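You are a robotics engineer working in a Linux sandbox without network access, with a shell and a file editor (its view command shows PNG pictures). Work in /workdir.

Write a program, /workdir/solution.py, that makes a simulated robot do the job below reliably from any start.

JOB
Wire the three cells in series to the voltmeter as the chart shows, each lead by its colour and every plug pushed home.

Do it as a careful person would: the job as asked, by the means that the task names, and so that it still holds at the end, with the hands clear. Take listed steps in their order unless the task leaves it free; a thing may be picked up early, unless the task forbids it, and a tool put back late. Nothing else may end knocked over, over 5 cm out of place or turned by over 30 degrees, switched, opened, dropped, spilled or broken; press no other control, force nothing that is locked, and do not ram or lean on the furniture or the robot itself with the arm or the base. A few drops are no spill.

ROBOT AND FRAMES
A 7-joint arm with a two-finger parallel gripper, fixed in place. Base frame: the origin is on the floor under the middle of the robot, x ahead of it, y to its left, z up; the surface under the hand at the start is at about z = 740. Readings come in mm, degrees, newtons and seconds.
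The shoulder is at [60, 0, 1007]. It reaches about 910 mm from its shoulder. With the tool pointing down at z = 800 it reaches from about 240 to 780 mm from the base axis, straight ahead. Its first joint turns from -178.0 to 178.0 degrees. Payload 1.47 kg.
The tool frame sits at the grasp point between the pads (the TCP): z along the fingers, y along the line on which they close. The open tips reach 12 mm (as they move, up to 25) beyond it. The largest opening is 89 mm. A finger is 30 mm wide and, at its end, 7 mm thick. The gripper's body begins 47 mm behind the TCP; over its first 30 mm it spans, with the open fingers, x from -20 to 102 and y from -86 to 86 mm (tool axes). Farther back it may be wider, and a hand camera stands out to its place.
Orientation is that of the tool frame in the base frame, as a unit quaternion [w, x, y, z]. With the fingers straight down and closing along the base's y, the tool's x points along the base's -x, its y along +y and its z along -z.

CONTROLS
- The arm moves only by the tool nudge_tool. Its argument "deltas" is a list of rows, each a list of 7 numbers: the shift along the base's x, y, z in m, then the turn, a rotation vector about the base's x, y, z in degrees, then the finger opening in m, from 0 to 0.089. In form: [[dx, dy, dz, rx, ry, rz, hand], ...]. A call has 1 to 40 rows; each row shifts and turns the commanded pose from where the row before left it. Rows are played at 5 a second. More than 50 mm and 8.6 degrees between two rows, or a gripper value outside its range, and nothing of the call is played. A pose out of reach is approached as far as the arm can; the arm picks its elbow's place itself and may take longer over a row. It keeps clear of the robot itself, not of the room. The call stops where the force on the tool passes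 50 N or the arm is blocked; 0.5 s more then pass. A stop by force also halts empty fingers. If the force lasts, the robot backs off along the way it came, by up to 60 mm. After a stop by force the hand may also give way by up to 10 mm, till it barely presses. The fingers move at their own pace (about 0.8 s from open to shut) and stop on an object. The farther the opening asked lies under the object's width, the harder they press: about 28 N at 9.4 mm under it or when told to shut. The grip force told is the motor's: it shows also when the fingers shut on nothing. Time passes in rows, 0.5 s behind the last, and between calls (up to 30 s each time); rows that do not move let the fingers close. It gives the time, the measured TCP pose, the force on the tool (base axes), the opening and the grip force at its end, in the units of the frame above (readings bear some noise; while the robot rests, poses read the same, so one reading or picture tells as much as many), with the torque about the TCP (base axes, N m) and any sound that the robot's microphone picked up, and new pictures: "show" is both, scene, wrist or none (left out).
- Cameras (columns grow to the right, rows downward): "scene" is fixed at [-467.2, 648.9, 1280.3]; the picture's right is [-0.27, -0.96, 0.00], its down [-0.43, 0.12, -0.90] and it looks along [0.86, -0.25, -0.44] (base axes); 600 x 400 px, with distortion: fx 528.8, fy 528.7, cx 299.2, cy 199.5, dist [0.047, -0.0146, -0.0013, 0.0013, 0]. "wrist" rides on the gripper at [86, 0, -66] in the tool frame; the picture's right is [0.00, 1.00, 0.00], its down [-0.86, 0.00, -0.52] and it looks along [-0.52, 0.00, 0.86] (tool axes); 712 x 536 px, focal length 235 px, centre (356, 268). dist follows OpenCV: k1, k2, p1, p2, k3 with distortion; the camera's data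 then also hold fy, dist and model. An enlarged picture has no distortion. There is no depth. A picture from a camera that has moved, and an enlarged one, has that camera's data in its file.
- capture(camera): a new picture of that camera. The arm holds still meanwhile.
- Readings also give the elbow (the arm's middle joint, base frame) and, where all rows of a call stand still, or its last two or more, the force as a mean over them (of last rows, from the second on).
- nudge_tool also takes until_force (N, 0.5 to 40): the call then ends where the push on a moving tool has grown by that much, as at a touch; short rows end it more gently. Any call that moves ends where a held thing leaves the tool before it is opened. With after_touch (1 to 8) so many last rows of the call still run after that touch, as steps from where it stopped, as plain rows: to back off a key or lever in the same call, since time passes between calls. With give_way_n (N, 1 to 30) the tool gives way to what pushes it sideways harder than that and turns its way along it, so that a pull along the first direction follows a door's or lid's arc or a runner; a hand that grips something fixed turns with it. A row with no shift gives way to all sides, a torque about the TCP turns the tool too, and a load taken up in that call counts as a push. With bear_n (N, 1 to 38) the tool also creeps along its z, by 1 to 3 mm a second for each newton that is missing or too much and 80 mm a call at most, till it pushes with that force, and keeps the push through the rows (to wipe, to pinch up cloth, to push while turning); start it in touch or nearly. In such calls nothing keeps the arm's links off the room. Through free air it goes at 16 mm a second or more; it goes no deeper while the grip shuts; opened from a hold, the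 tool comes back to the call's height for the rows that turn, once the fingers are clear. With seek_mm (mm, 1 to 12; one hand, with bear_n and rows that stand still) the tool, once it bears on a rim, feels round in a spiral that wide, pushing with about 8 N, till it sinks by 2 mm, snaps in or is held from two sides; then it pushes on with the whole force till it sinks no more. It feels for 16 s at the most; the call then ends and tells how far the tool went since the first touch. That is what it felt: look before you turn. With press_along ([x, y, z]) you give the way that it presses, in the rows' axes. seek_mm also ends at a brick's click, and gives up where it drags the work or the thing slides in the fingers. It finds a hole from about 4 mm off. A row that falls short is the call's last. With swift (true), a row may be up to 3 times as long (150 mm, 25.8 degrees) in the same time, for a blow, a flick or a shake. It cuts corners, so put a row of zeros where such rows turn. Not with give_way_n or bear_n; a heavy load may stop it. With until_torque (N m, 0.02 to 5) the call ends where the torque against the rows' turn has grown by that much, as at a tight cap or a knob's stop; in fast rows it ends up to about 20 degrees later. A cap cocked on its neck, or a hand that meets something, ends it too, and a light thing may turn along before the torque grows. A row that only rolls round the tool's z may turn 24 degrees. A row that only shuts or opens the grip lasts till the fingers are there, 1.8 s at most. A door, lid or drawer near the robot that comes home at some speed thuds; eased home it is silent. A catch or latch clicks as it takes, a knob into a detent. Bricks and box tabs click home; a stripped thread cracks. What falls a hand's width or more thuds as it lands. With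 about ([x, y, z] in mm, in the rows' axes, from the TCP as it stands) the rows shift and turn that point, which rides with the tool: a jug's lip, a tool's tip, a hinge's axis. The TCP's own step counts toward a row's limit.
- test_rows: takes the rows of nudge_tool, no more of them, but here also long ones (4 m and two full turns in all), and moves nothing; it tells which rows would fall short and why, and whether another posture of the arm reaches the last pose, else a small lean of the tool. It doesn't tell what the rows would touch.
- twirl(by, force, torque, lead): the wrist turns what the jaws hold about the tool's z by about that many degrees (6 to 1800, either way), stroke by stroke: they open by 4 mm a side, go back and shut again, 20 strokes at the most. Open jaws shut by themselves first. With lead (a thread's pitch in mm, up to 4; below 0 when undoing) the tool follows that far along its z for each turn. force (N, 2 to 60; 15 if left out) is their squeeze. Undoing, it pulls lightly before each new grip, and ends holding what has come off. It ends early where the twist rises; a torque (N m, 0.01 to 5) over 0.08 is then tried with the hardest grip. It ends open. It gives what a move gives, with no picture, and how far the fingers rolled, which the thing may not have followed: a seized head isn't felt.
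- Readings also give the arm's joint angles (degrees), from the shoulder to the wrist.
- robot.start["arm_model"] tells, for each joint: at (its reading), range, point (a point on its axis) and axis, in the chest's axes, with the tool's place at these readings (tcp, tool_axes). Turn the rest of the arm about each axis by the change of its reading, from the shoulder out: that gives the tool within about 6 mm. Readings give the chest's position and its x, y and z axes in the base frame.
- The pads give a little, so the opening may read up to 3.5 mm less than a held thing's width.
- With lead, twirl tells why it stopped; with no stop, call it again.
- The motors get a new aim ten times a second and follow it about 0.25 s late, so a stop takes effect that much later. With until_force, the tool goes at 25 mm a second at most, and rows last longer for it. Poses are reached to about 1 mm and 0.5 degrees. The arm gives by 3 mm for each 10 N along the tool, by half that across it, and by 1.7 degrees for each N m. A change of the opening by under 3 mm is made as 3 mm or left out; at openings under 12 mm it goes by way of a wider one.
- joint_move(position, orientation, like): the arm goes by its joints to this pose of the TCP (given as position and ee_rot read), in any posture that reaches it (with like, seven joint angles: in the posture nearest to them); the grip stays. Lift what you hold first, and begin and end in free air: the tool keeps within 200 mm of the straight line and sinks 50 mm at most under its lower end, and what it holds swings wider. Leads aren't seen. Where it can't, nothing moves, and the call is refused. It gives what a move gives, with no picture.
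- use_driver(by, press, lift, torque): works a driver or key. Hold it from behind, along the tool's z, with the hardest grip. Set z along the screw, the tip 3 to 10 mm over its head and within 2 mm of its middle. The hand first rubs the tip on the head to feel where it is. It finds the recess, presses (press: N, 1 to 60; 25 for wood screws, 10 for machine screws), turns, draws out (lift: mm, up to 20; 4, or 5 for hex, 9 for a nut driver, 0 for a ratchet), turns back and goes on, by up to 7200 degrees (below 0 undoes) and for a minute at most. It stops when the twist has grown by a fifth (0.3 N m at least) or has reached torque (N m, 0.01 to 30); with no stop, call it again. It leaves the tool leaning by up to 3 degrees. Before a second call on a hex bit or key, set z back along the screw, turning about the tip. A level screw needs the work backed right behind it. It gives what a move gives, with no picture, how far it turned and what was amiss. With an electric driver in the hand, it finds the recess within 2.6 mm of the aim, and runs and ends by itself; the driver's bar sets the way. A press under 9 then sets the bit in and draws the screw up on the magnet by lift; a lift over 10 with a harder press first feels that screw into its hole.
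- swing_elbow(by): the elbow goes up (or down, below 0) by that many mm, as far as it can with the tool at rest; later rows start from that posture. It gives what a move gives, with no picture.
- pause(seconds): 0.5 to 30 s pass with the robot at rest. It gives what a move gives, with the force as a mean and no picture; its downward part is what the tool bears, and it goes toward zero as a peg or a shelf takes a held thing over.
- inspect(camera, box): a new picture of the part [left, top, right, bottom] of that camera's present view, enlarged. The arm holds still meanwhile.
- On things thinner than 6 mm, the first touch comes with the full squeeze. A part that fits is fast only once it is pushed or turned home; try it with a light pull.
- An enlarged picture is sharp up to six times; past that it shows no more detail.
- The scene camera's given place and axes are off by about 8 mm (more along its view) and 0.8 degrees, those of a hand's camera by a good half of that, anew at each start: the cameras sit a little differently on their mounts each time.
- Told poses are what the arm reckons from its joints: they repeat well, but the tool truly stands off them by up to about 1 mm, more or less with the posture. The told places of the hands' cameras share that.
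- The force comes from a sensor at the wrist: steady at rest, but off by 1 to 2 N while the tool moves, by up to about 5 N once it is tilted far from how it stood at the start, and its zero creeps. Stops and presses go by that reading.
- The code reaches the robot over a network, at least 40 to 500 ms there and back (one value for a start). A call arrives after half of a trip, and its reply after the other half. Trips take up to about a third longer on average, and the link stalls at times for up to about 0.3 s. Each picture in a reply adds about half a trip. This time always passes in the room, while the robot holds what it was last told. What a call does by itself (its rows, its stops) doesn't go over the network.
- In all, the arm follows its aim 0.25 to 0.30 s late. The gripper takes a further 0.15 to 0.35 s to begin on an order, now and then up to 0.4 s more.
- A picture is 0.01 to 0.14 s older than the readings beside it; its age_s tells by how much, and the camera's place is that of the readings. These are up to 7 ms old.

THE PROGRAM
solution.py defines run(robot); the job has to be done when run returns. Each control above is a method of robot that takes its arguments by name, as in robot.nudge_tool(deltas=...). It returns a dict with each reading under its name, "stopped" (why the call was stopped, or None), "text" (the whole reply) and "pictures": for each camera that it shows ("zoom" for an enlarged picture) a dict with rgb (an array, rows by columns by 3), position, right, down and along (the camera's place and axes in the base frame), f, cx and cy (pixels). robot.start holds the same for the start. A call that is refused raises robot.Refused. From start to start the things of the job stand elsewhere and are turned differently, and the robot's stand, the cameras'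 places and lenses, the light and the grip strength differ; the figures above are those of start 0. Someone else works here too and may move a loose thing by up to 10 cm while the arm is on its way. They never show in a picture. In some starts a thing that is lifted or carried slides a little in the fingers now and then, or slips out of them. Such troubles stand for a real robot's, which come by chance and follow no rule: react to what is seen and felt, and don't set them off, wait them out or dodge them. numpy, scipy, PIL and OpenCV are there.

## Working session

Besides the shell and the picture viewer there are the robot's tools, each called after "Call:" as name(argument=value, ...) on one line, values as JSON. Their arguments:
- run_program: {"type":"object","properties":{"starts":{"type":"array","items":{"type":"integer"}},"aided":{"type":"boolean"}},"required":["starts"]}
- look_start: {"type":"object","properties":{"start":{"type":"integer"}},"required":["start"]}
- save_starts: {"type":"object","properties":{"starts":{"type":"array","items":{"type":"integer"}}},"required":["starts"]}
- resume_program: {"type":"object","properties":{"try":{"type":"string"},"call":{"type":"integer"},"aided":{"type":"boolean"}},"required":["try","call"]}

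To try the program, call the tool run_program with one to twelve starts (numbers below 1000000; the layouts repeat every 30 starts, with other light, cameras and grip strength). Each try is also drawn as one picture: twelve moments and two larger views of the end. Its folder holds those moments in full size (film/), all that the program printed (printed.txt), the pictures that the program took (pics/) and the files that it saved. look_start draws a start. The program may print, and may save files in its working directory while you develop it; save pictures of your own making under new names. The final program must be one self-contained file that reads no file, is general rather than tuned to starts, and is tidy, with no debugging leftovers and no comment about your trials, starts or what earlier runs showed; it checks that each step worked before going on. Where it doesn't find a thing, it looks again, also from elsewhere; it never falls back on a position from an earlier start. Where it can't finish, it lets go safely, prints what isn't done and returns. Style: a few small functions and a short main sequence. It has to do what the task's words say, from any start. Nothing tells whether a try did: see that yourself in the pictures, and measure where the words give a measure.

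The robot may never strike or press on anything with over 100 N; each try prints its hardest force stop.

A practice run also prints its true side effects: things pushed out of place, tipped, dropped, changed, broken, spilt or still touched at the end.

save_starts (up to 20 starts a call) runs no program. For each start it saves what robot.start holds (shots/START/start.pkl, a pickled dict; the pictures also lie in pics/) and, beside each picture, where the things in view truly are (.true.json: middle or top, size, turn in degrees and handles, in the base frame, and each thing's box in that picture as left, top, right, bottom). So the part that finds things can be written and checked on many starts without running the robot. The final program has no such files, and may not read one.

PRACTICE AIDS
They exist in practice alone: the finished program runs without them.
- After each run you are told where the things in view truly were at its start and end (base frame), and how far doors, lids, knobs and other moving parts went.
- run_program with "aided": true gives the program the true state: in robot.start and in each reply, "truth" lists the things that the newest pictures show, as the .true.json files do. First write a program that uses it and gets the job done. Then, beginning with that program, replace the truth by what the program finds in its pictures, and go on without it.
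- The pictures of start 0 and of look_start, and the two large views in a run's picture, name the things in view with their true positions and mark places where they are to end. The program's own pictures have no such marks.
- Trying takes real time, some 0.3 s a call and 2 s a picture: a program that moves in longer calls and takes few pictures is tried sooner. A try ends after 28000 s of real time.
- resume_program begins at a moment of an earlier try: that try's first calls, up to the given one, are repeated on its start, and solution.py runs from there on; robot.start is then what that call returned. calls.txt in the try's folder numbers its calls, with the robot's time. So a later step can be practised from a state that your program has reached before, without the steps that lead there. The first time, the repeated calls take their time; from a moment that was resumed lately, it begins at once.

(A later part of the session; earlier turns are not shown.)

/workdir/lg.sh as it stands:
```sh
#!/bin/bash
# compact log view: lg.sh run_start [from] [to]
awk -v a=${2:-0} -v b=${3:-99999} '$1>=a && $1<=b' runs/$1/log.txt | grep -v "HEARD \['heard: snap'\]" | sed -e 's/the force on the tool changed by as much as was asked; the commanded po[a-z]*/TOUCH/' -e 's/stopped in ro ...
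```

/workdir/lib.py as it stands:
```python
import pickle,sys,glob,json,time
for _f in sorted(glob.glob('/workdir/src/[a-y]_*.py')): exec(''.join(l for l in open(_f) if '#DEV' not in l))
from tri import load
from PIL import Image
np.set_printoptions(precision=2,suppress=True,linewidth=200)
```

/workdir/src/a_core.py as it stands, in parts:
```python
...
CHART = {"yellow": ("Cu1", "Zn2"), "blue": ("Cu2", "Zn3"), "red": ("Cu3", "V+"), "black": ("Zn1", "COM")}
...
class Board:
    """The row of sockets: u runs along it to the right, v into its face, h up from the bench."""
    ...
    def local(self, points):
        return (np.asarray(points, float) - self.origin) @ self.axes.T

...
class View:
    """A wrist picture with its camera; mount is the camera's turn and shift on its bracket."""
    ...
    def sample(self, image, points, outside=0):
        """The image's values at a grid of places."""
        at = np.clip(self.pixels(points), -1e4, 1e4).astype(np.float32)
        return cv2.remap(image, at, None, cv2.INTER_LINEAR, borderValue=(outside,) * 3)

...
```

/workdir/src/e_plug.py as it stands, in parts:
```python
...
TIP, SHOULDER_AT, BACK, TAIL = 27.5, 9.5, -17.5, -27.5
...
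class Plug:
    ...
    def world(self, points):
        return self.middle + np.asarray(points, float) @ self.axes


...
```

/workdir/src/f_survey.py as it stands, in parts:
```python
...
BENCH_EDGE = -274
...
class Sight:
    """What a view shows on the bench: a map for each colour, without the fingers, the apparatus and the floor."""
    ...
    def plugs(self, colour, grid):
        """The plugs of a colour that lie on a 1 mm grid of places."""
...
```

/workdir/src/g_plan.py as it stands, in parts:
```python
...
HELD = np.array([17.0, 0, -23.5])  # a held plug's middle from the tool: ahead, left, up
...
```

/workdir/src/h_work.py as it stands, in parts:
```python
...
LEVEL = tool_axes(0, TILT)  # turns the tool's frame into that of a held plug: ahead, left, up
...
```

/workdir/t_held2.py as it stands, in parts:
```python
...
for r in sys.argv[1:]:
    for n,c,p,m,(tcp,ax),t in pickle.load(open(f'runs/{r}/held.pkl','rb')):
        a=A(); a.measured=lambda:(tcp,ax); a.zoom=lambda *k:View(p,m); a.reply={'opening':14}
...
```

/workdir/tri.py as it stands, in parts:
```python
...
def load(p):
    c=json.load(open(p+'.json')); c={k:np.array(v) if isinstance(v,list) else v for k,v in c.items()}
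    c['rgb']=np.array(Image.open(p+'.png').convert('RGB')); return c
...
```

```bash
cd /workdir && ./lg.sh 013_start14 | grep -v "swing like"| grep -E "SURVEY|TASK|SHORT|LAY|REFUSED|HEARD|hover|grip|held|poke"
```

```text
 18 22s SURVEY 2 20 bla(-74,63,-3) 0.61 bla(584,30,-3) 0.62 blu(-18,-106,-5) 0.71 blu(102,-117,-5) 0.71 red(178,-44,1) 0.77 red(298,-42,1) 0.77 yel(247,-98,18) 0.72 yel(360,-58,20) 0.71
 18 22s TASK red [298. -42.] side 1 -> V+ cost 1.59 grip 0.01
 21 29s hover 0.93 roll 0 [0.5 4.7 0. ] -0.07 <0.7,1.9,0,0> clutter 0.21
 24 36s grip 14.00 [0.2, -0.1, 1.3] [-0.1 -0.1 -0.3]
 27 46s held red edge -1.5 pin 3.3 fill 53 reach 0.0 z 0.4 true [-0.2 1.2 0.6] (-45.0, 70) o 14.00 J [36 27 -14 104 5 54 155]
 31 53s poke [-1.9 -6. -0.7] [2.4 2.5 -0.2]
 39 69s SURVEY 2 22 bla(-74,63,-2) 0.60 bla(584,30,-2) 0.63 blu(-18,-107,-4) 0.69 blu(102,-117,-6) 0.73 red(233,-92,44) 0.73 yel(266,-101,16) 0.71 yel(360,-58,20) 0.73
 39 69s TASK black [584. 30.] side 1 -> COM cost 1.82 grip 0.29
 42 77s hover 0.73 roll 0 [-0.3 3.2 0. ] 1.10 <-0.5,0.5,0,2> clutter 0.00
 44 79s grip 26.00 [-0.5, -1.2, 0.9] [-3.2 -9.3 57.8]
 50 90s SURVEY 2 20 bla(-74,63,-3) 0.60 bla(584,29,-3) 0.64 blu(-18,-106,-5) 0.71 blu(102,-117,-6) 0.71 red(233,-92,44) 0.73 yel(267,-101,14) 0.70 yel(360,-58,20) 0.72
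 50 90s TASK black [584. 29.] side 1 -> COM cost 1.78 grip 0.26
 53 97s hover 0.74 roll 0 [0.4 4.1 0. ] 0.28 <-0.3,1.5,0,0> clutter 0.00
 55 99s grip 26.00 [-1.7, -1.2, 0.7] [-3.6 -10.6 56.9]
 61 110s SURVEY 2 22 bla(-74,63,-3) 0.61 bla(584,29,-3) 0.63 blu(-18,-106,-4) 0.70 blu(102,-117,-6) 0.72 red(233,-92,44) 0.74 yel(266,-101,16) 0.71 yel(360,-58,20) 0.72
 61 110s TASK blue [102. -117.] side -1 -> LAY cost 4.54 grip 0.00
 64 118s hover 0.92 roll 0 [0.9 3.8 0. ] 0.72 <-0.4,1.4,0,0> clutter 0.02
 67 124s grip 14.00 [-0.1, -0.2, 1.2] [0.3 -0.1 -0.3]
 68 127s LAY [237.3 -181.8 30.5] -9.20
 77 150s SURVEY 2 26 bla(-74,61,3) 0.62 bla(584,30,-3) 0.61 blu(45,-129,36) 0.72 blu(243,-164,-20) 0.72 red(232,-93,54) 0.73 yel(272,-95,10) 0.71 yel(360,-58,20) 0.72
 77 150s TASK blue [45. -129.] side 1 -> Cu2 cost 4.15 grip 0.01
 80 158s hover 0.92 roll 0 [2.2 2.5 0. ] 0.52 <0.1,0.2,0,1> clutter 0.04
 83 164s grip 14.00 [-0.1, -0.3, 1.1] [-0.6 -0.1 -0.6]
 86 174s held blue edge -0.7 pin 3.3 fill 56 reach 0.0 z 1.3 true [-0.3 0.5 0.7] (-45.0, 70) o 14.00 J [73 22 -26 113 12 53 176]
 90 180s poke [0.6 2. 0.2] [-0. -0.7 0.9]
 93 185s held blue edge -2.2 pin 6.9 fill 43 reach 2.6 z 3.6 true [-0.1 1.2 0.9] (-45.0, 70) o 14.00 J [78 23 -31 113 15 53 173]
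 93 185s LAY [184.1 -181.5 30.5] 14.02
102 202s SURVEY 2 23 bla(-73,61,3) 0.61 bla(584,30,-3) 0.63 blu(184,-166,-11) 0.72 blu(265,-163,3) 0.72 red(232,-93,54) 0.73 yel(272,-95,11) 0.72 yel(359,-58,20) 0.72
102 202s TASK blue [184. -166.] side -1 -> Cu2 cost 3.79 grip 0.00
105 210s hover 0.92 roll 0 [0.8 3.9 0. ] -0.40 <0.5,1.4,0,0> clutter 0.03
108 216s grip 14.00 [-0.3, 0.1, 1.2] [-0.3 0.7 -0.3]
111 222s held blue edge -1.6 pin 3.4 fill 52 reach 0.0 z 0.4 true [-0. 0.7 0.3] (-45.0, 70) o 14.00 J [42 20 7 114 -2 51 -174]
115 228s poke [-1. 0.6 -0.3] [1.5 -0.8 0.9]
118 233s held blue edge -2.2 pin 3.4 fill 54 reach 1.2 z -0.2 true [-0.6 0.6 0.3] (-45.0, 70) o 14.00 J [35 21 15 113 -6 52 -172]
122 241s poke [-1.8 -7.6 0.1] [1.1 2.2 -0.3]
130 256s SURVEY 2 21 bla(-74,61,4) 0.60 bla(584,30,-2) 0.62 blu(272,-158,-11) 0.72 red(231,-93,55) 0.73 yel(272,-95,10) 0.71 yel(360,-58,21) 0.72
130 256s TASK yellow [272. -95.] side -1 -> Cu1 cost 4.30 grip 1.45
133 264s hover 0.90 roll 0 [1.2 3.7 0. ] 1.26 <0.2,0.7,0,-0> clutter 1.01
136 270s grip 14.00 [-0.2, 0.1, 1.3] [-0.1 -0.2 -1. ]
139 282s held yellow edge -2.9 pin 6.9 fill 43 reach 0.0 z 2.8 true [0.5 -0. -1.5] (-45.0, 70) o 14.00 J [16 40 56 105 -35 61 -138]
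139 282s LAY [63. -141.7 30.5] 10.29
148 299s SURVEY 2 21 bla(-74,61,4) 0.60 bla(584,30,-2) 0.63 blu(262,-152,-39) 0.57 red(230,-91,53) 0.74 yel(63,-125,14) 0.72 yel(301,-119,-50) 0.76
148 299s TASK yellow [301. -119.] side -1 -> Zn2 cost 2.98 grip 1.26
151 305s hover 0.30 roll 45 [-1.2 1.3 2.9] -51.83 <3.4,1.6,-0,-44> clutter 1.58
157 313s SURVEY 2 19 bla(-75,60,4) 0.61 bla(584,29,-3) 0.62 blu(261,-153,-39) 0.60 red(229,-91,53) 0.74 yel(63,-125,14) 0.71 yel(299,-119,-52) 0.76
157 313s TASK red [229. -91.] side 1 -> Cu3 cost 2.93 grip 0.00
160 319s hover 0.87 roll 0 [5.3 2.6 0. ] -2.42 <1.4,1.3,-2,0> clutter 0.11
163 325s grip 14.00 [-0.1, -0.2, 0.5] [-0.6 -0.1 0.4]
166 333s held red edge -2.2 pin 6.9 fill 43 reach 0.0 z 3.6 true [-1. 0.7 1.9] (-44.0, 59) o 14.00 J [51 23 -19 111 8 53 163]
166 333s LAY [339. -102. 30.5] -3.21
175 351s SURVEY 2 15 bla(-74,61,4) 0.60 bla(585,29,-3) 0.61 blu(262,-152,-39) 0.57 red(340,-86,0) 0.71 yel(64,-125,15) 0.72 yel(299,-119,-50) 0.73
175 351s TASK red [340. -86.] side 1 -> Cu3 cost 2.80 grip 0.03
178 358s hover 0.92 roll 0 [0.8 3.6 0. ] -0.37 <-0.7,1.1,0,-0> clutter 0.07
181 364s grip 14.00 [-0.3, 0.0, 1.1] [-0.4 1. -0.6]
184 369s held red edge -1.2 pin 3.4 fill 53 reach 0.0 z 0.9 true [-0.1 -0.1 0.8] (-44.0, 70) o 14.00 J [40 22 -7 111 2 52 167]
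188 376s poke [1. 1.9 0.8] [0.1 -0.9 1. ]
191 381s held red edge -2.1 pin 5.4 fill 47 reach 2.5 z 2.1 true [0.1 0.7 0.7] (-45.0, 70) o 14.00 J [41 22 -8 111 2 52 167]
191 381s LAY [339. -102. 30.5] -3.21
200 400s SURVEY 2 14 bla(-74,61,4) 0.60 bla(585,30,-3) 0.62 blu(267,-155,-48) 0.48 red(342,-86,-2) 0.69 yel(64,-124,18) 0.72 yel(294,-119,-51) 0.71
200 400s TASK red [342. -86.] side 1 -> Cu3 cost 1.52 grip 0.04
203 408s hover 0.92 roll 0 [0.9 3.7 0. ] -0.95 <-0.1,1.3,0,-0> clutter 0.06
206 414s grip 14.00 [-0.1, -0.3, 0.8] [0.6 -0.3 -0.3]
209 419s held red edge -1.6 pin 3.4 fill 58 reach 0.0 z 0.4 true [-0.3 0.7 0.1] (-45.0, 70) o 14.00 J [43 22 -10 111 3 52 167]
213 426s poke [-1.1 0.4 -0.1] [0.3 -1. 0.9]
216 431s held red edge -2.2 pin 6.9 fill 44 reach 1.0 z 3.6 true [-0.3 0.7 0.9] (-45.0, 70) o 14.00 J [43 22 -10 111 4 52 166]
216 431s LAY [339. -102. 30.5] -3.21
225 450s SURVEY 2 17 bla(-74,61,4) 0.60 bla(585,30,-3) 0.60 blu(266,-154,-49) 0.47 red(340,-85,-3) 0.70 yel(64,-124,17) 0.72 yel(299,-117,-40) 0.71
225 450s TASK yellow [299. -117.] side -1 -> Zn2 cost 1.77 grip 0.08
228 458s hover 0.89 roll 0 [-1.1 5.7 0. ] -10.41 <1.7,2.6,-2,-2> clutter 0.03
231 464s grip 14.00 [-0.1, 0.0, 0.7] [0.6 0.1 -0.2]
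234 474s held yellow edge -1.7 pin 0.4 fill 45 reach 0.0 z -2.9 true [-1.5 0.4 2.2] (-45.0, 59) o 14.00 J [42 22 14 112 -6 52 -166]
234 474s LAY [101.5 -101.9 30.5] 5.20
243 493s SURVEY 2 15 bla(-74,61,4) 0.60 bla(584,30,-2) 0.62 blu(265,-150,-41) 0.71 red(341,-86,-3) 0.69 yel(60,-120,-50) 0.71 yel(102,-88,11) 0.75
243 493s TASK blue [265. -150.] side -1 -> Zn3 cost 0.92 grip 0.00
246 498s hover 0.92 roll 0 [-1.5 4.3 0. ] 1.80 <0.0,2.2,0,0> clutter 0.02
249 505s grip 14.00 [0.0, -0.3, 0.7] [0.3 0.6 0. ]
252 510s held blue edge -1.7 pin 3.4 fill 52 reach 0.0 z 0.3 true [-0.2 0. 0.1] (-46.0, 70) o 14.00 J [13 23 29 112 -14 53 -175]
256 517s poke [-0.7 1.9 0.4] [0.4 -0.3 0.7]
259 522s held blue edge -3.0 pin 3.5 fill 47 reach 2.5 z -1.0 true [0. 0.5 0.4] (-45.0, 70) o 14.00 J [9 24 33 113 -16 53 -174]
263 529s poke [-1.7 -11.2 0.6] [1.6 -3.2 1. ]
271 543s SURVEY 2 12 bla(-73,61,4) 0.61 bla(585,30,-3) 0.63 red(341,-86,-3) 0.68 yel(60,-121,-51) 0.70 yel(102,-87,11) 0.74
271 543s TASK yellow [102. -87.] side -1 -> Zn2 cost 1.82 grip 0.00
274 552s hover 0.92 roll 0 [1.5 4.3 0. ] 0.95 <0.8,1.5,0,0> clutter 0.02
277 558s grip 14.00 [0.1, -0.3, 0.8] [-0.2 0.1 0. ]
280 563s held yellow edge -1.7 pin 3.2 fill 47 reach 0.0 z 0.1 true [-1.2 0.6 0.5] (-45.0, 69) o 14.00 J [35 23 22 112 -9 53 -164]
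284 571s poke [-1.8 -6. -0.4] [0.7 2. -0.1]
```

```bash
cd /workdir && for s in 0 1 3 4 8 14; do ./lg.sh 013_start$s 0 14 | grep -E "gap|cal" | awk 'NR!=2'; done; ./lg.sh 013_start3 102 160 | grep -v SURVEY; echo; ./lg.sh 013_start4 179 200 | grep -v SURVEY
```

```text
 5 6s gap 13 27.20 2.15 0.05
 13 16s cal [241.8 649. 45.1 0.9 0.6 -0.1 -0.8 -0.3 5.5] [6, 4, 3, 3, 3] 0.14
 5 6s gap 16 26.50 1.85 0.07
 13 15s cal [349.6 613.4 44.9 0.5 0.5 -0.3 -0.7 -5.1 -1.9] [6, 5, 3, 4, 3] 0.16
 5 8s gap 13 27.70 -1.55 0.04
 13 17s cal [313. 577.7 45.1 -0.1 0.1 -0.4 2. -5.1 2. ] [7, 6, 3, 3, 3] 0.08
 5 8s gap 12 27.60 -2.00 0.52
 13 18s cal [347.5 612. 45. -0.2 -0.2 -0. 1.6 1. 3.2] [7, 4, 3, 4, 3] 0.19
 5 7s gap 17 26.50 3.75 0.03
 13 16s cal [313.3 507.2 45. -0.2 0.3 -0.2 -3. 0.9 1.9] [6, 5, 2, 3, 3] 0.11
 5 5s gap 9 26.30 6.85 0.25
 13 13s cal [349.2 615. 45. 0.5 0.4 -0.2 -5.3 3.3 14.1] [6, 5, 2, 2, 2] 0.28
102 213s TASK red [260. -94.] side 1 -> Cu3 cost 1.45 grip 1.24
103 218s swing like [36 -5 -1 118 14 59 117] got [29 -5 5 118 15 59 116] 
105 221s hover 0.82 roll 0 [0.7 -0.9 0. ] -0.09 <0.3,-0.2,0,-1> clutter 2.84
107 226s move row 8: TOUCH left [-1.5 0.4 -4.9] F [0.5, 0.7, 1.7] J [29 18 9 132 26 23 103] o 26.00 
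108 232s grip 0.00 [-0.2, -0.2, 3.3] [0.9 -0.5 6.3]
112 241s swing like [15 17 0 88 0 75 -30] got [13 17 3 88 -1 75 -29] 
114 245s swing like [70 12 0 94 0 73 25] got [68 12 2 94 0 73 25] 
115 245s TASK red [261. -86.] side 1 -> Cu3 cost 0.83 grip 0.63
116 249s swing like [36 -4 -1 117 14 59 119] got [36 -4 -1 117 14 59 119] 
118 251s hover 0.85 roll 0 [0.8 -1.2 0. ] 0.87 <1.1,-0.6,0,0> clutter 2.32
120 256s move row 8: TOUCH left [-0.2 -0.3 -4.1] F [0.7, 0.9, 1.8] J [35 19 3 131 27 23 103] o 26.00 
121 259s grip 13.90 [0.5, 0.4, 1.6] [0.4 -0.2 4.1]
123 265s move row 6: TOUCH left [7.3 -34.6 -2.9] F [-0.5, 0.0, 0.2] J [41 10 -6 129 6 37 145] o 0.00 
127 274s swing like [15 17 0 88 0 75 -30] got [14 17 1 88 0 75 -29] 
129 277s swing like [70 12 0 94 0 73 25] got [68 12 2 94 -1 73 26] 
130 277s TASK red [273. -71.] side 1 -> Cu3 cost 0.19 grip 0.03
131 281s swing like [36 -3 -1 116 12 56 130] got [50 -3 -14 116 12 56 131] 
133 283s hover 0.75 roll 0 [0.5 -1.5 0. ] 2.60 <0.8,-0.1,0,1> clutter 1.50
136 290s grip 13.90 [0.6, 0.2, 0.5] [0.4 0.7 0.1]
138 296s move row 4: TOUCH left [-2.1 -44.1 -0.8] F [2.2, 4.9, -3.0] J [53 13 -17 128 10 36 145] o 13.90 
138 296s LAY [338. -181.9 30.5] -6.77
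139 298s move row 2: TOUCH left [-12.8 -58.1 -0.2] F [3.2, 6.8, -4.3] J [52 11 -17 130 11 34 148] o 13.90 
140 301s move row 8: TOUCH left [0.4 3.5 -6.6] F [0.3, 0.3, 1.5] J [50 19 -14 131 17 26 143] o 13.90 
143 306s move row 4: the force on the tool passed its limit at 76 N (the readings are from af left [-0.4 -11.1 123.8] F [1.6, -0.6, 1.2] J [53 6 -17 127 6 40 153] o 26.00 
144 310s swing like [15 17 0 88 0 75 -30] got [16 18 -1 87 0 75 -30] 
146 314s swing like [70 12 0 94 0 73 25] got [68 13 2 94 0 73 25] 
147 314s TASK red [301. -98.] side 1 -> Cu3 cost 1.09 grip 0.89
148 318s swing like [33 -7 -2 121 12 56 130] got [36 -7 -5 121 12 56 130] 
150 320s hover 0.91 roll 0 [2.1 -3.6 0. ] 1.35 <3.4,-0.8,-3,1> clutter 1.12
153 327s grip 15.10 [-0.1, 1.9, 5.1] [0.1 2.3 3.1]
155 332s HEARD ['heard: pop']
155 332s move row 6: TOUCH left [-0.5 -13.9 -1.1] F [-0.2, 0.1, 0.1] J [42 11 -9 127 3 41 157] o 15.10 
155 332s LAY [377.4 -101.8 30.5] -8.76
157 340s move row 10: TOUCH left [-1. -0.3 -7.3] F [0.6, -0.5, 2.5] J [36 20 -7 133 18 13 157] o 14.80 

179 418s TASK red [241. -74.] side 1 -> Cu3 cost 0.17 grip 0.00
180 422s swing like [35 9 2 102 14 62 114] got [38 9 0 102 15 63 114] 
182 425s hover 0.91 roll 0 [1.3 0.3 0. ] -0.07 <-1.8,1.1,0,-0> clutter 0.58
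185 432s grip 14.10 [-0.3, 0.1, 0.1] [-0.6 -0.1 -0.5]
187 439s move row 6: TOUCH left [9.4 -50.1 -1.8] F [0.2, 1.7, -1.1] J [44 19 -6 117 8 40 142] o 14.10 
187 439s LAY [338.8 -142. 30.5] -4.14
188 442s move row 5: TOUCH left [10.3 -21.9 -0.5] F [0.8, 5.6, -1.6] J [44 16 -9 124 13 28 154] o 14.10 
189 445s move row 7: TOUCH left [-1.6 -0.9 -26.6] F [0.7, 4.0, 0.6] J [43 21 -7 125 16 23 152] o 14.10 
192 452s move row 4: the force on the tool passed its limit at 86 N (the readings are from af left [6.9 -18.2 113.1] F [2.9, 8.0, -9.4] J [46 10 -9 121 8 36 160] o 26.20 
193 455s swing like [17 27 0 74 0 79 -27] got [38 15 -4 111 9 44 112] the force on the tool passed its limit at 66 N (the readings are from after the stop); the commanded pose is now the measured one
195 457s move SHORT left [4.9 -3.1 3.3] F [-0.2, 0.0, -0.6] J [37 15 -4 93 9 70 112] o 25.90 ['stops so far: 2, the hardest at 86 N']
196 460s swing like [68 22 0 81 0 77 23] got [66 22 2 81 -1 77 24] 
197 460s TASK red [338. -39.] side 1 -> Cu3 cost 1.18 grip 0.40
198 464s swing like [31 9 2 103 8 55 149] got [35 9 -3 103 9 55 148] 
200 468s hover 0.92 roll 0 [0.6 -0.8 0. ] 0.96 <-1.4,-0.3,0,1> clutter 0.00
```

```bash
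cd /workdir && ls runs/013_start3/pics | awk -F_ '$1>=95 && $1<=165' | grep png | tr '\n' ' '; echo; ls runs/013_start4/pics | awk -F_ '$1>=175 && $1<=205' | grep png | tr '\n' ' '; cat mont.py; python3 mont.py v/a.png 3 runs/013_start3/pics/{099_wrist,105_zoom,133_zoom,145_wrist,150_zoom,162_wrist}.png
```

```text
102_wrist.png 104_wrist.png 108_zoom.png 115_zoom.png 117_zoom.png 127_wrist.png 129_wrist.png 132_zoom.png 142_wrist.png 144_wrist.png 148_zoom.png 159_wrist.png 161_wrist.png 165_zoom.png 
180_zoom.png 182_zoom.png 191_wrist.png 194_wrist.png 197_zoom.png 204_zoom.png import sys,numpy as np
from PIL import Image
# usage: mont.py out cols [-r] [-s scale] files...
a=sys.argv[1:]; out=a.pop(0); cols=int(a.pop(0)); rot=False; sc=1
while a[0].startswith('-'):
    o=a.pop(0)
    if o=='-r': rot=True
    if o=='-s': sc=float(a.pop(0))
ims=[Image.open(f).convert('RGB') for f in a]
if rot: ims=[i.rotate(180) if ('wrist' in f or 'zoom' in f) else i for i,f in zip(ims,a)]
ims=[i.resize((int(i.width*sc),int(i.height*sc)),Image.LANCZOS) for i in ims]
w=max(i.width for i in ims);h=max(i.height for i in ims)
M=Image.new('RGB',(w*cols,h*((len(ims)+cols-1)//cols)))
from PIL import ImageDraw
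for k,i in enumerate(ims):
    ImageDraw.Draw(i).text((3,3),a[k].split('/')[-1],fill=(255,0,255))
    M.paste(i,(k%cols*w,k//cols*h))
M.save(out)Traceback (most recent call last):
  File "/workdir/mont.py", line 9, in <module>
    ims=[Image.open(f).convert('RGB') for f in a]
         ~~~~~~~~~~^^^
    fp = builtins.open(filename, "rb")
FileNotFoundError: [Errno 2] No such file or directory: 'runs/013_start3/pics/099_wrist.png'
```

```bash
cd /workdir && python3 mont.py v/a.png 3 -s 0.85 runs/013_start3/pics/{102_wrist,108_zoom,132_zoom,142_wrist,148_zoom,159_wrist}.png runs/013_start4/pics/{180_zoom,182_zoom,191_wrist}.png; ls runs/013_start4/pics | tail -32 | grep png | tr '\n' ' '
```

```text
194_wrist.png 197_zoom.png 204_zoom.png 206_zoom.png 215_wrist.png 217_wrist.png 220_zoom.png 233_wrist.png 237_wrist.png 240_zoom.png 247_zoom.png 249_zoom.png 257_zoom.png 259_zoom.png 262_zoom.png 264_zoom.png 
```

View /workdir/v/a.png

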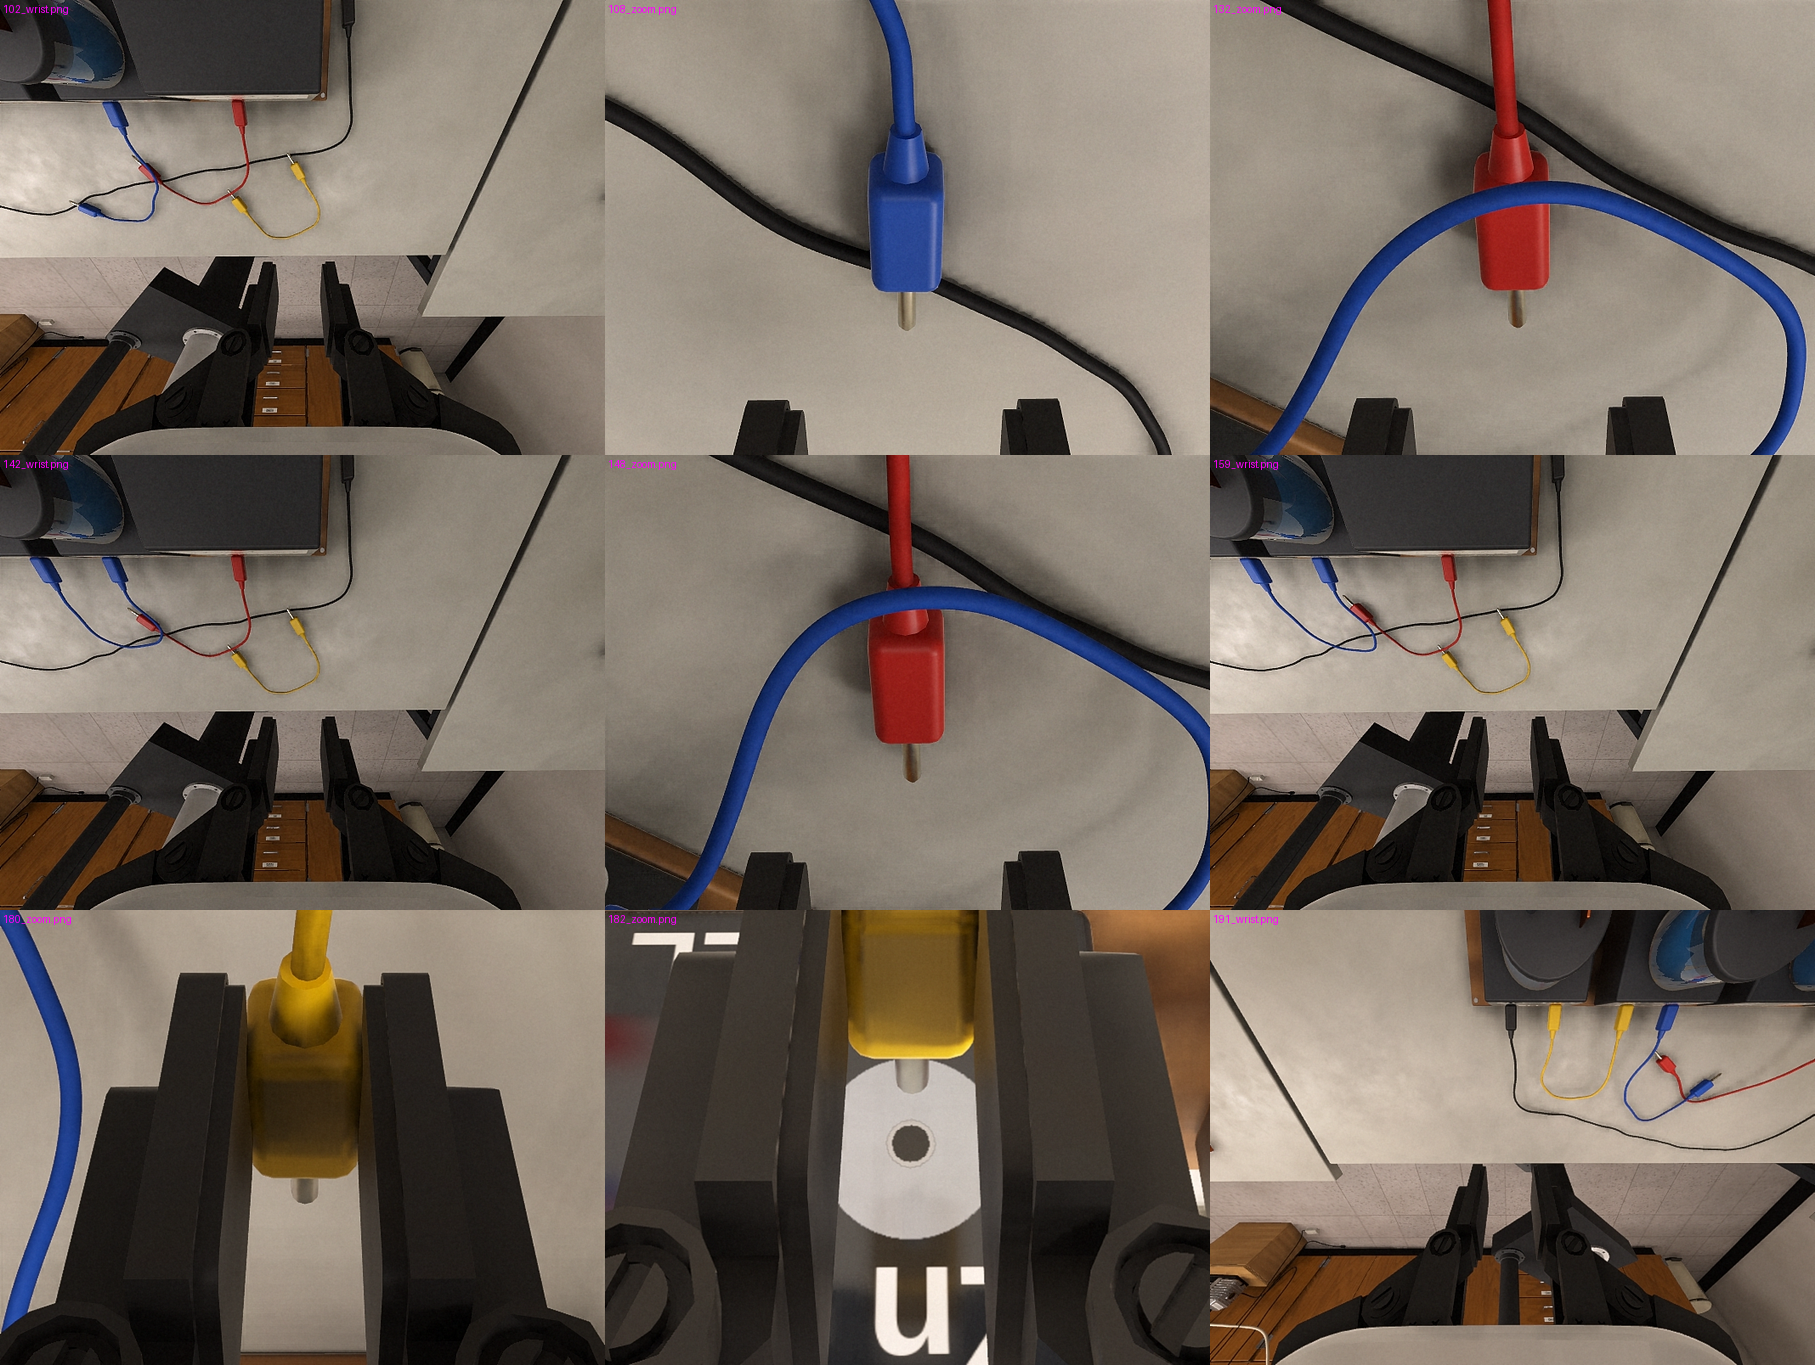

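```bash
cd /workdir && sed -n '178,200p' runs/013_start4/calls.txt | tr '\n' ';'; python3 mont.py v/a.png 3 -s 0.85 runs/013_start4/pics/{215_wrist,217_wrist,220_zoom,233_wrist,237_wrist,240_zoom}.png; ls runs/013_start4/film runs/013_start3/film | tr '\n' ' '
```

```text
178 417.9 s joint_move;179 418.3 s capture;180 421.8 s joint_move;181 425.0 s nudge_tool;182 425.3 s inspect;183 427.9 s nudge_tool;184 430.4 s nudge_tool;185 432.5 s nudge_tool;186 436.0 s nudge_tool;187 439.3 s nudge_tool;188 442.2 s nudge_tool;189 445.1 s nudge_tool;190 447.9 s nudge_tool;191 449.7 s nudge_tool;192 452.3 s nudge_tool;193 454.7 s joint_move;194 455.1 s capture;195 457.2 s nudge_tool;196 460.0 s joint_move;197 460.4 s capture;198 464.5 s joint_move;199 467.8 s nudge_tool;200 468.1 s inspect;runs/013_start3/film: 00_0s.png 01_23s.png 02_52s.png 03_81s.png 04_107s.png 05_146s.png 06_187s.png 07_235s.png 08_298s.png 09_389s.png 10_482s.png 11_592s.png  runs/013_start4/film: 00_0s.png 01_22s.png 02_53s.png 03_76s.png 04_107s.png 05_147s.png 06_173s.png 07_222s.png 08_277s.png 09_349s.png 10_433s.png 11_513s.png 
```

View /workdir/v/a.png

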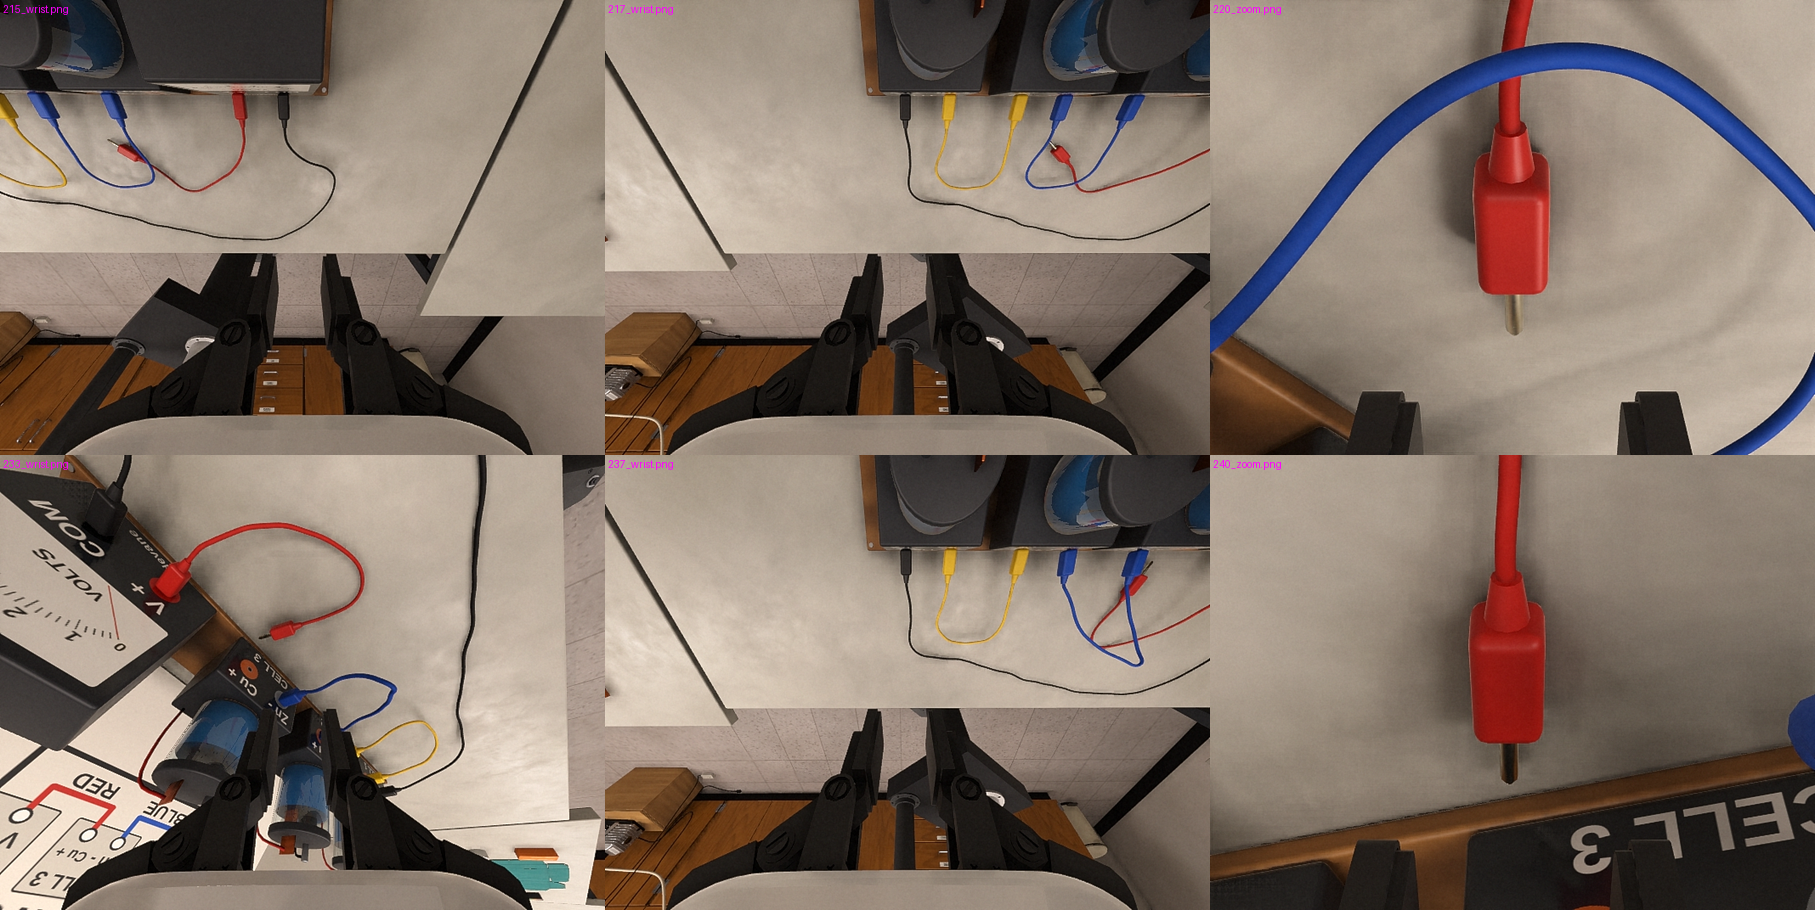

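```bash
cd /workdir && cat > t_held3.py <<'EOF'
from lib import *
out=[]
for spec in sys.argv[1:]:
    r,ns=spec.split(':'); ns=[int(x) for x in ns.split(',')]
    for n,c,p,m,(tcp,ax),t in pickle.load(open(f'runs/{r}/held.pkl','rb')):
        if n not in ns: continue
        view=View(p,m); frame=LEVEL@ax.T; tip=HELD+[TIP,0,0]
        ray=tcp+tip@frame-view.eye; upward=np.cross(ray/np.linalg.norm(ray),frame[1])
        left,up=np.meshgrid(np.arange(14,-14,-0.1),np.arange(16,-34,-0.1))
        im=view.sample(p['rgb'],tcp+tip@frame+left[...,None]*frame[1]+up[...,None]*upward).copy()
        im[:,140,1]//=2; im[160,:,1]//=2
        cv2.putText(im,f'{r[4:]} {n}',(2,14),0,0.5,(255,0,255),1); out.append(im)
while len(out)%6: out.append(out[0]*0)
Image.fromarray(np.vstack([np.hstack(out[i:i+6]) for i in range(0,len(out),6)])).save('v/a.png')
EOF
python3 t_held3.py 013_start14:27,86,93,139,166,191,216,234 013_start4:44,66 013_start8:27,48 ; grep -h "held" runs/013_start{0,1,3,4,8}/log.txt | cut -c1-120 | awk '{print $1,$4,$6,$8,$10,$12,$14,$16,$17,$18,$19,$20,$21}' | column -c 200; ls runs/013_start14/pics | head -12
```

```text
000_scene.json
000_scene.png
000_wrist.json
000_wrist.png
003_wrist.json
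003_wrist.png
006_zoom.json
006_zoom.png
008_wrist.json
008_wrist.png
010_wrist.json
010_wrist.pngbash: column: command not found
```

View /workdir/v/a.png

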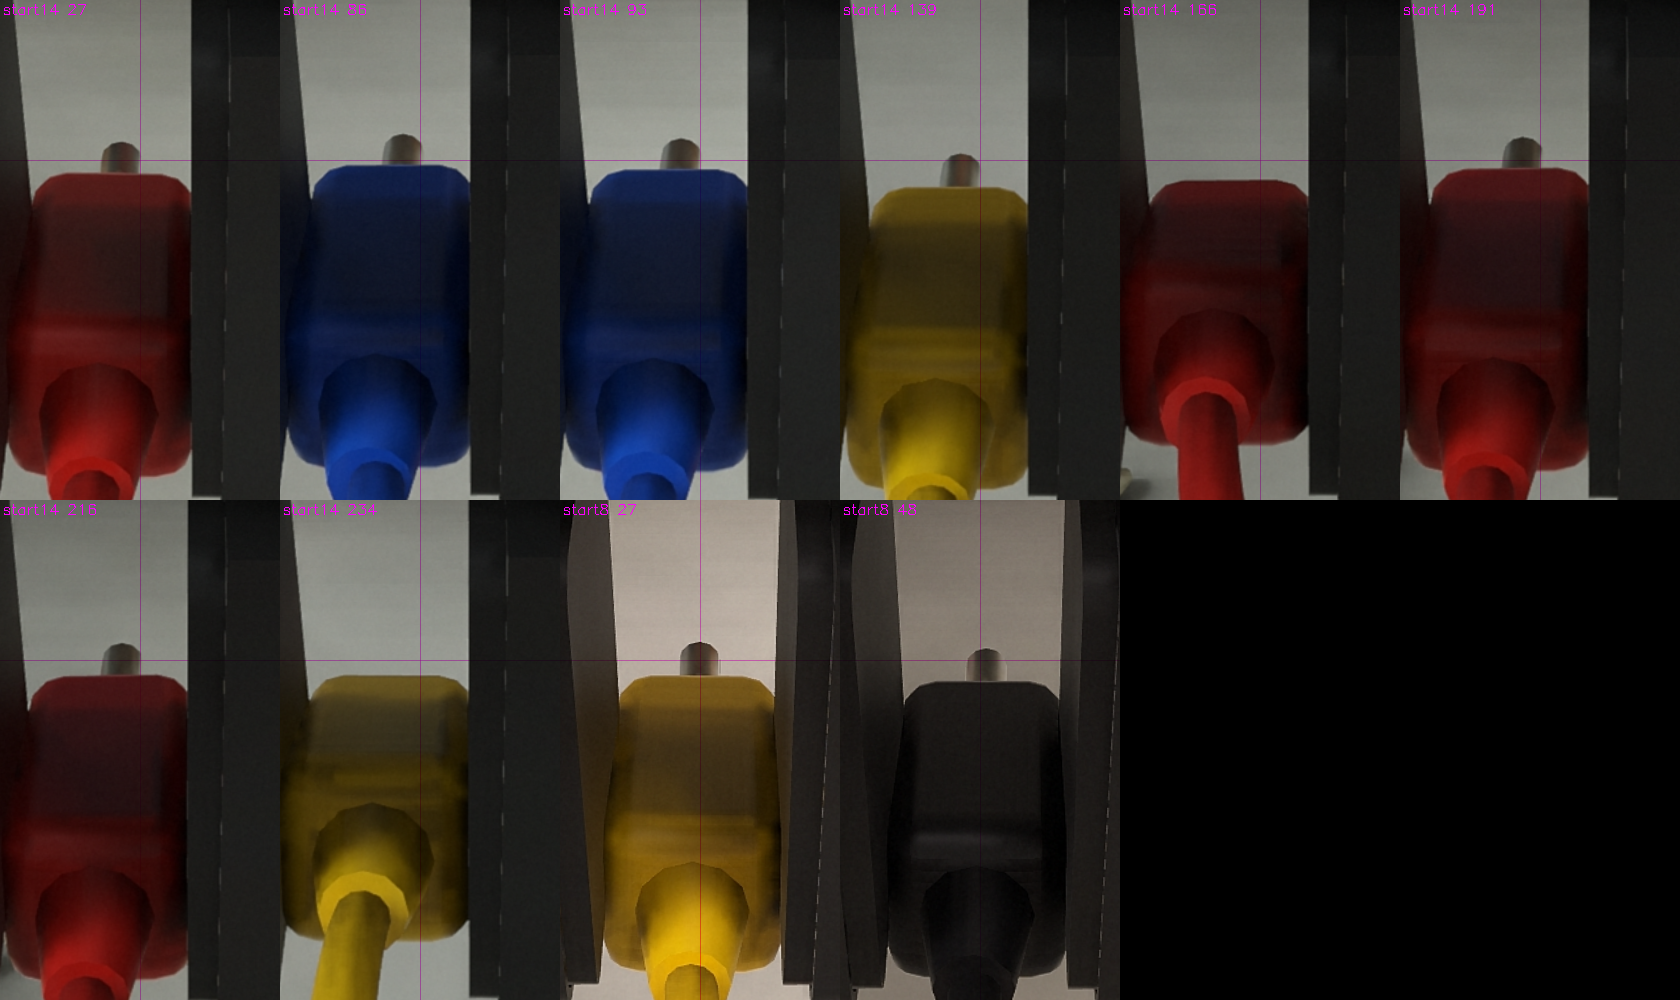

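```bash
cd /workdir && Z=$(ls runs/013_start0/pics/*zoom.png | tail -4); Z8=$(ls runs/013_start8/pics/*zoom.png | tail -4); python3 mont.py v/a.png 3 -s 0.7 runs/013_start14/pics/006_zoom.png runs/013_start8/pics/006_zoom.png $(echo $Z | cut -d' ' -f1,4) $(echo $Z8 | cut -d' ' -f1,4); grep -h GAP runs/013_start{0,8}/log.txt | awk '{print $4,$5,$6}' | tr '\n' ';'; ./lg.sh 013_start14 39 46 | grep -v SURVEY
```

```text
Zn1 inf 4.04;Cu1 -1.50 15.22;Zn2 -1.00 20.40;Cu2 -1.50 15.30;Zn3 -1.00 23.99;Cu3 -1.50 15.30;V+ -0.75 28.84;COM inf 0.01;Zn1 1.50 12.38;Cu1 1.75 36.40;Zn2 1.25 35.94;Cu2 1.25 31.38;Zn3 1.00 35.10;Cu3 0.75 27.47;V+ 0.50 23.65;COM inf 1.49; 39 69s TASK black [584. 30.] side 1 -> COM cost 1.82 grip 0.29
 40 74s swing like [8 30 4 74 7 64 146] got [10 30 1 74 8 64 146] 
 42 77s hover 0.73 roll 0 [-0.3 3.2 0. ] 1.10 <-0.5,0.5,0,2> clutter 0.00
 43 78s move row 1: TOUCH left [3.1 9. -27.8] F [0.2, -0.5, 0.5] J [12 52 4 66 8 48 143] o 26.00 
 44 79s move row 2: TOUCH left [3.2 9.3 -57.8] F [-0.5, -1.2, 0.9] J [12 52 4 66 8 48 143] o 26.00 
 44 79s grip 26.00 [-0.5, -1.2, 0.9] [-3.2 -9.3 57.8]
```

View /workdir/v/a.png

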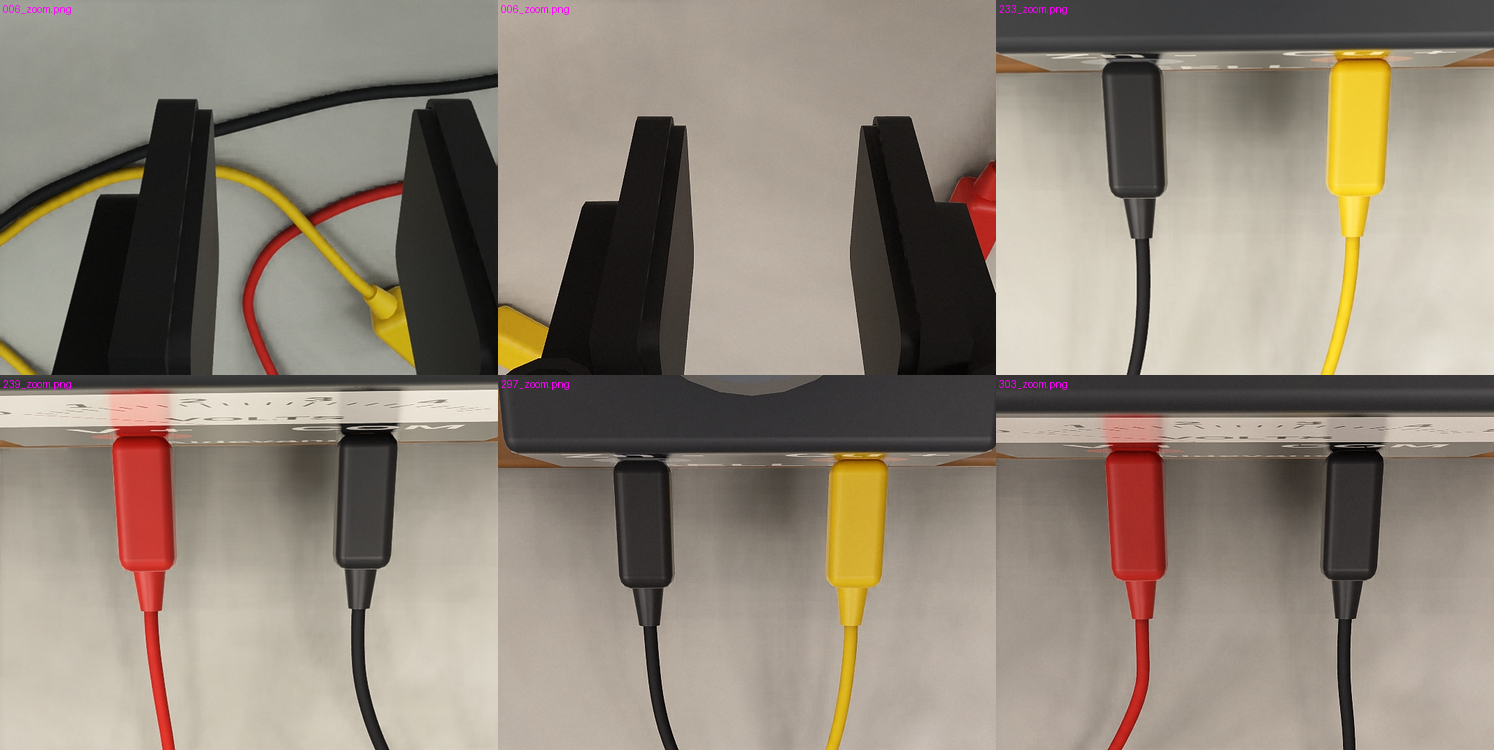

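```bash
cd /workdir && ls runs/013_start4/pics | grep png | sed -n 8,16p | tr '\n' ' '; cat > t_sur.py <<'EOF'
from lib import *
import re
def cal(run):
    l=[l for l in open(f'runs/{run}/log.txt') if ' cal ' in l][-1]
    x=np.array(re.search(r'\[(.*?)\]',l).group(1).split(),float); return Board(*x[:3]),x[3:]
if __name__=='__main__':
    run=sys.argv[1]; b,m=cal(run); ims=[]
    for n in sys.argv[2:]:
        v=View(load(f'runs/{run}/pics/{n}_wrist'),m); s=Sight(v,b,set()); u=int(b.local(v.eye)[0])
        grid=b.world(np.stack(np.meshgrid(np.arange(u-300,u+300),np.arange(BENCH_EDGE,120),7),-1)[:,:,0])
        print(n,[(p.colour[:3],*b.local(p.middle)[:2].astype(int).tolist(),round(float(p.fit),2)) for c in CHART for p in s.plugs(c,grid)])
        ims.append(np.hstack([v.picture['rgb'],(np.dstack([s.shades['black']]*3)*255).astype(np.uint8)])[:330])
    Image.fromarray(np.vstack(ims)).save('v/a.png')
EOF
python3 t_sur.py 013_start4 $(ls runs/013_start4/pics | grep png | sed -n 9,11p | cut -c1-3)
```

```text
016_wrist.png 020_wrist.png 023_wrist.png 025_wrist.png 028_wrist.png 031_wrist.png 035_zoom.png 043_zoom.png 046_zoom.png 020 [('yel', 325, -163, 0.72), ('yel', 445, -159, 0.7), ('yel', 325, -163, 0.72), ('yel', 445, -159, 0.7), ('blu', 221, -134, 0.7), ('blu', 221, -134, 0.7), ('blu', 221, -134, 0.7), ('red', 322, -35, 0.75), ('red', 322, -35, 0.75), ('red', 203, -52, 0.74), ('bla', 659, 9, 0.79)]
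023 [('blu', 223, -134, 0.75), ('blu', 103, -134, 0.71), ('blu', 103, -134, 0.71), ('blu', 223, -134, 0.75), ('blu', 223, -134, 0.75), ('red', 204, -53, 0.78), ('red', 204, -53, 0.78), ('red', 204, -53, 0.78)]
025 [('yel', 446, -159, 0.7), ('yel', 326, -163, 0.71), ('yel', 446, -159, 0.7), ('yel', 326, -163, 0.71), ('blu', 102, -134, 0.7), ('blu', 222, -135, 0.72), ('blu', 102, -134, 0.7), ('blu', 222, -135, 0.72), ('red', 323, -35, 0.78), ('red', 204, -53, 0.78), ('red', 323, -35, 0.78), ('red', 204, -53, 0.78)]
```

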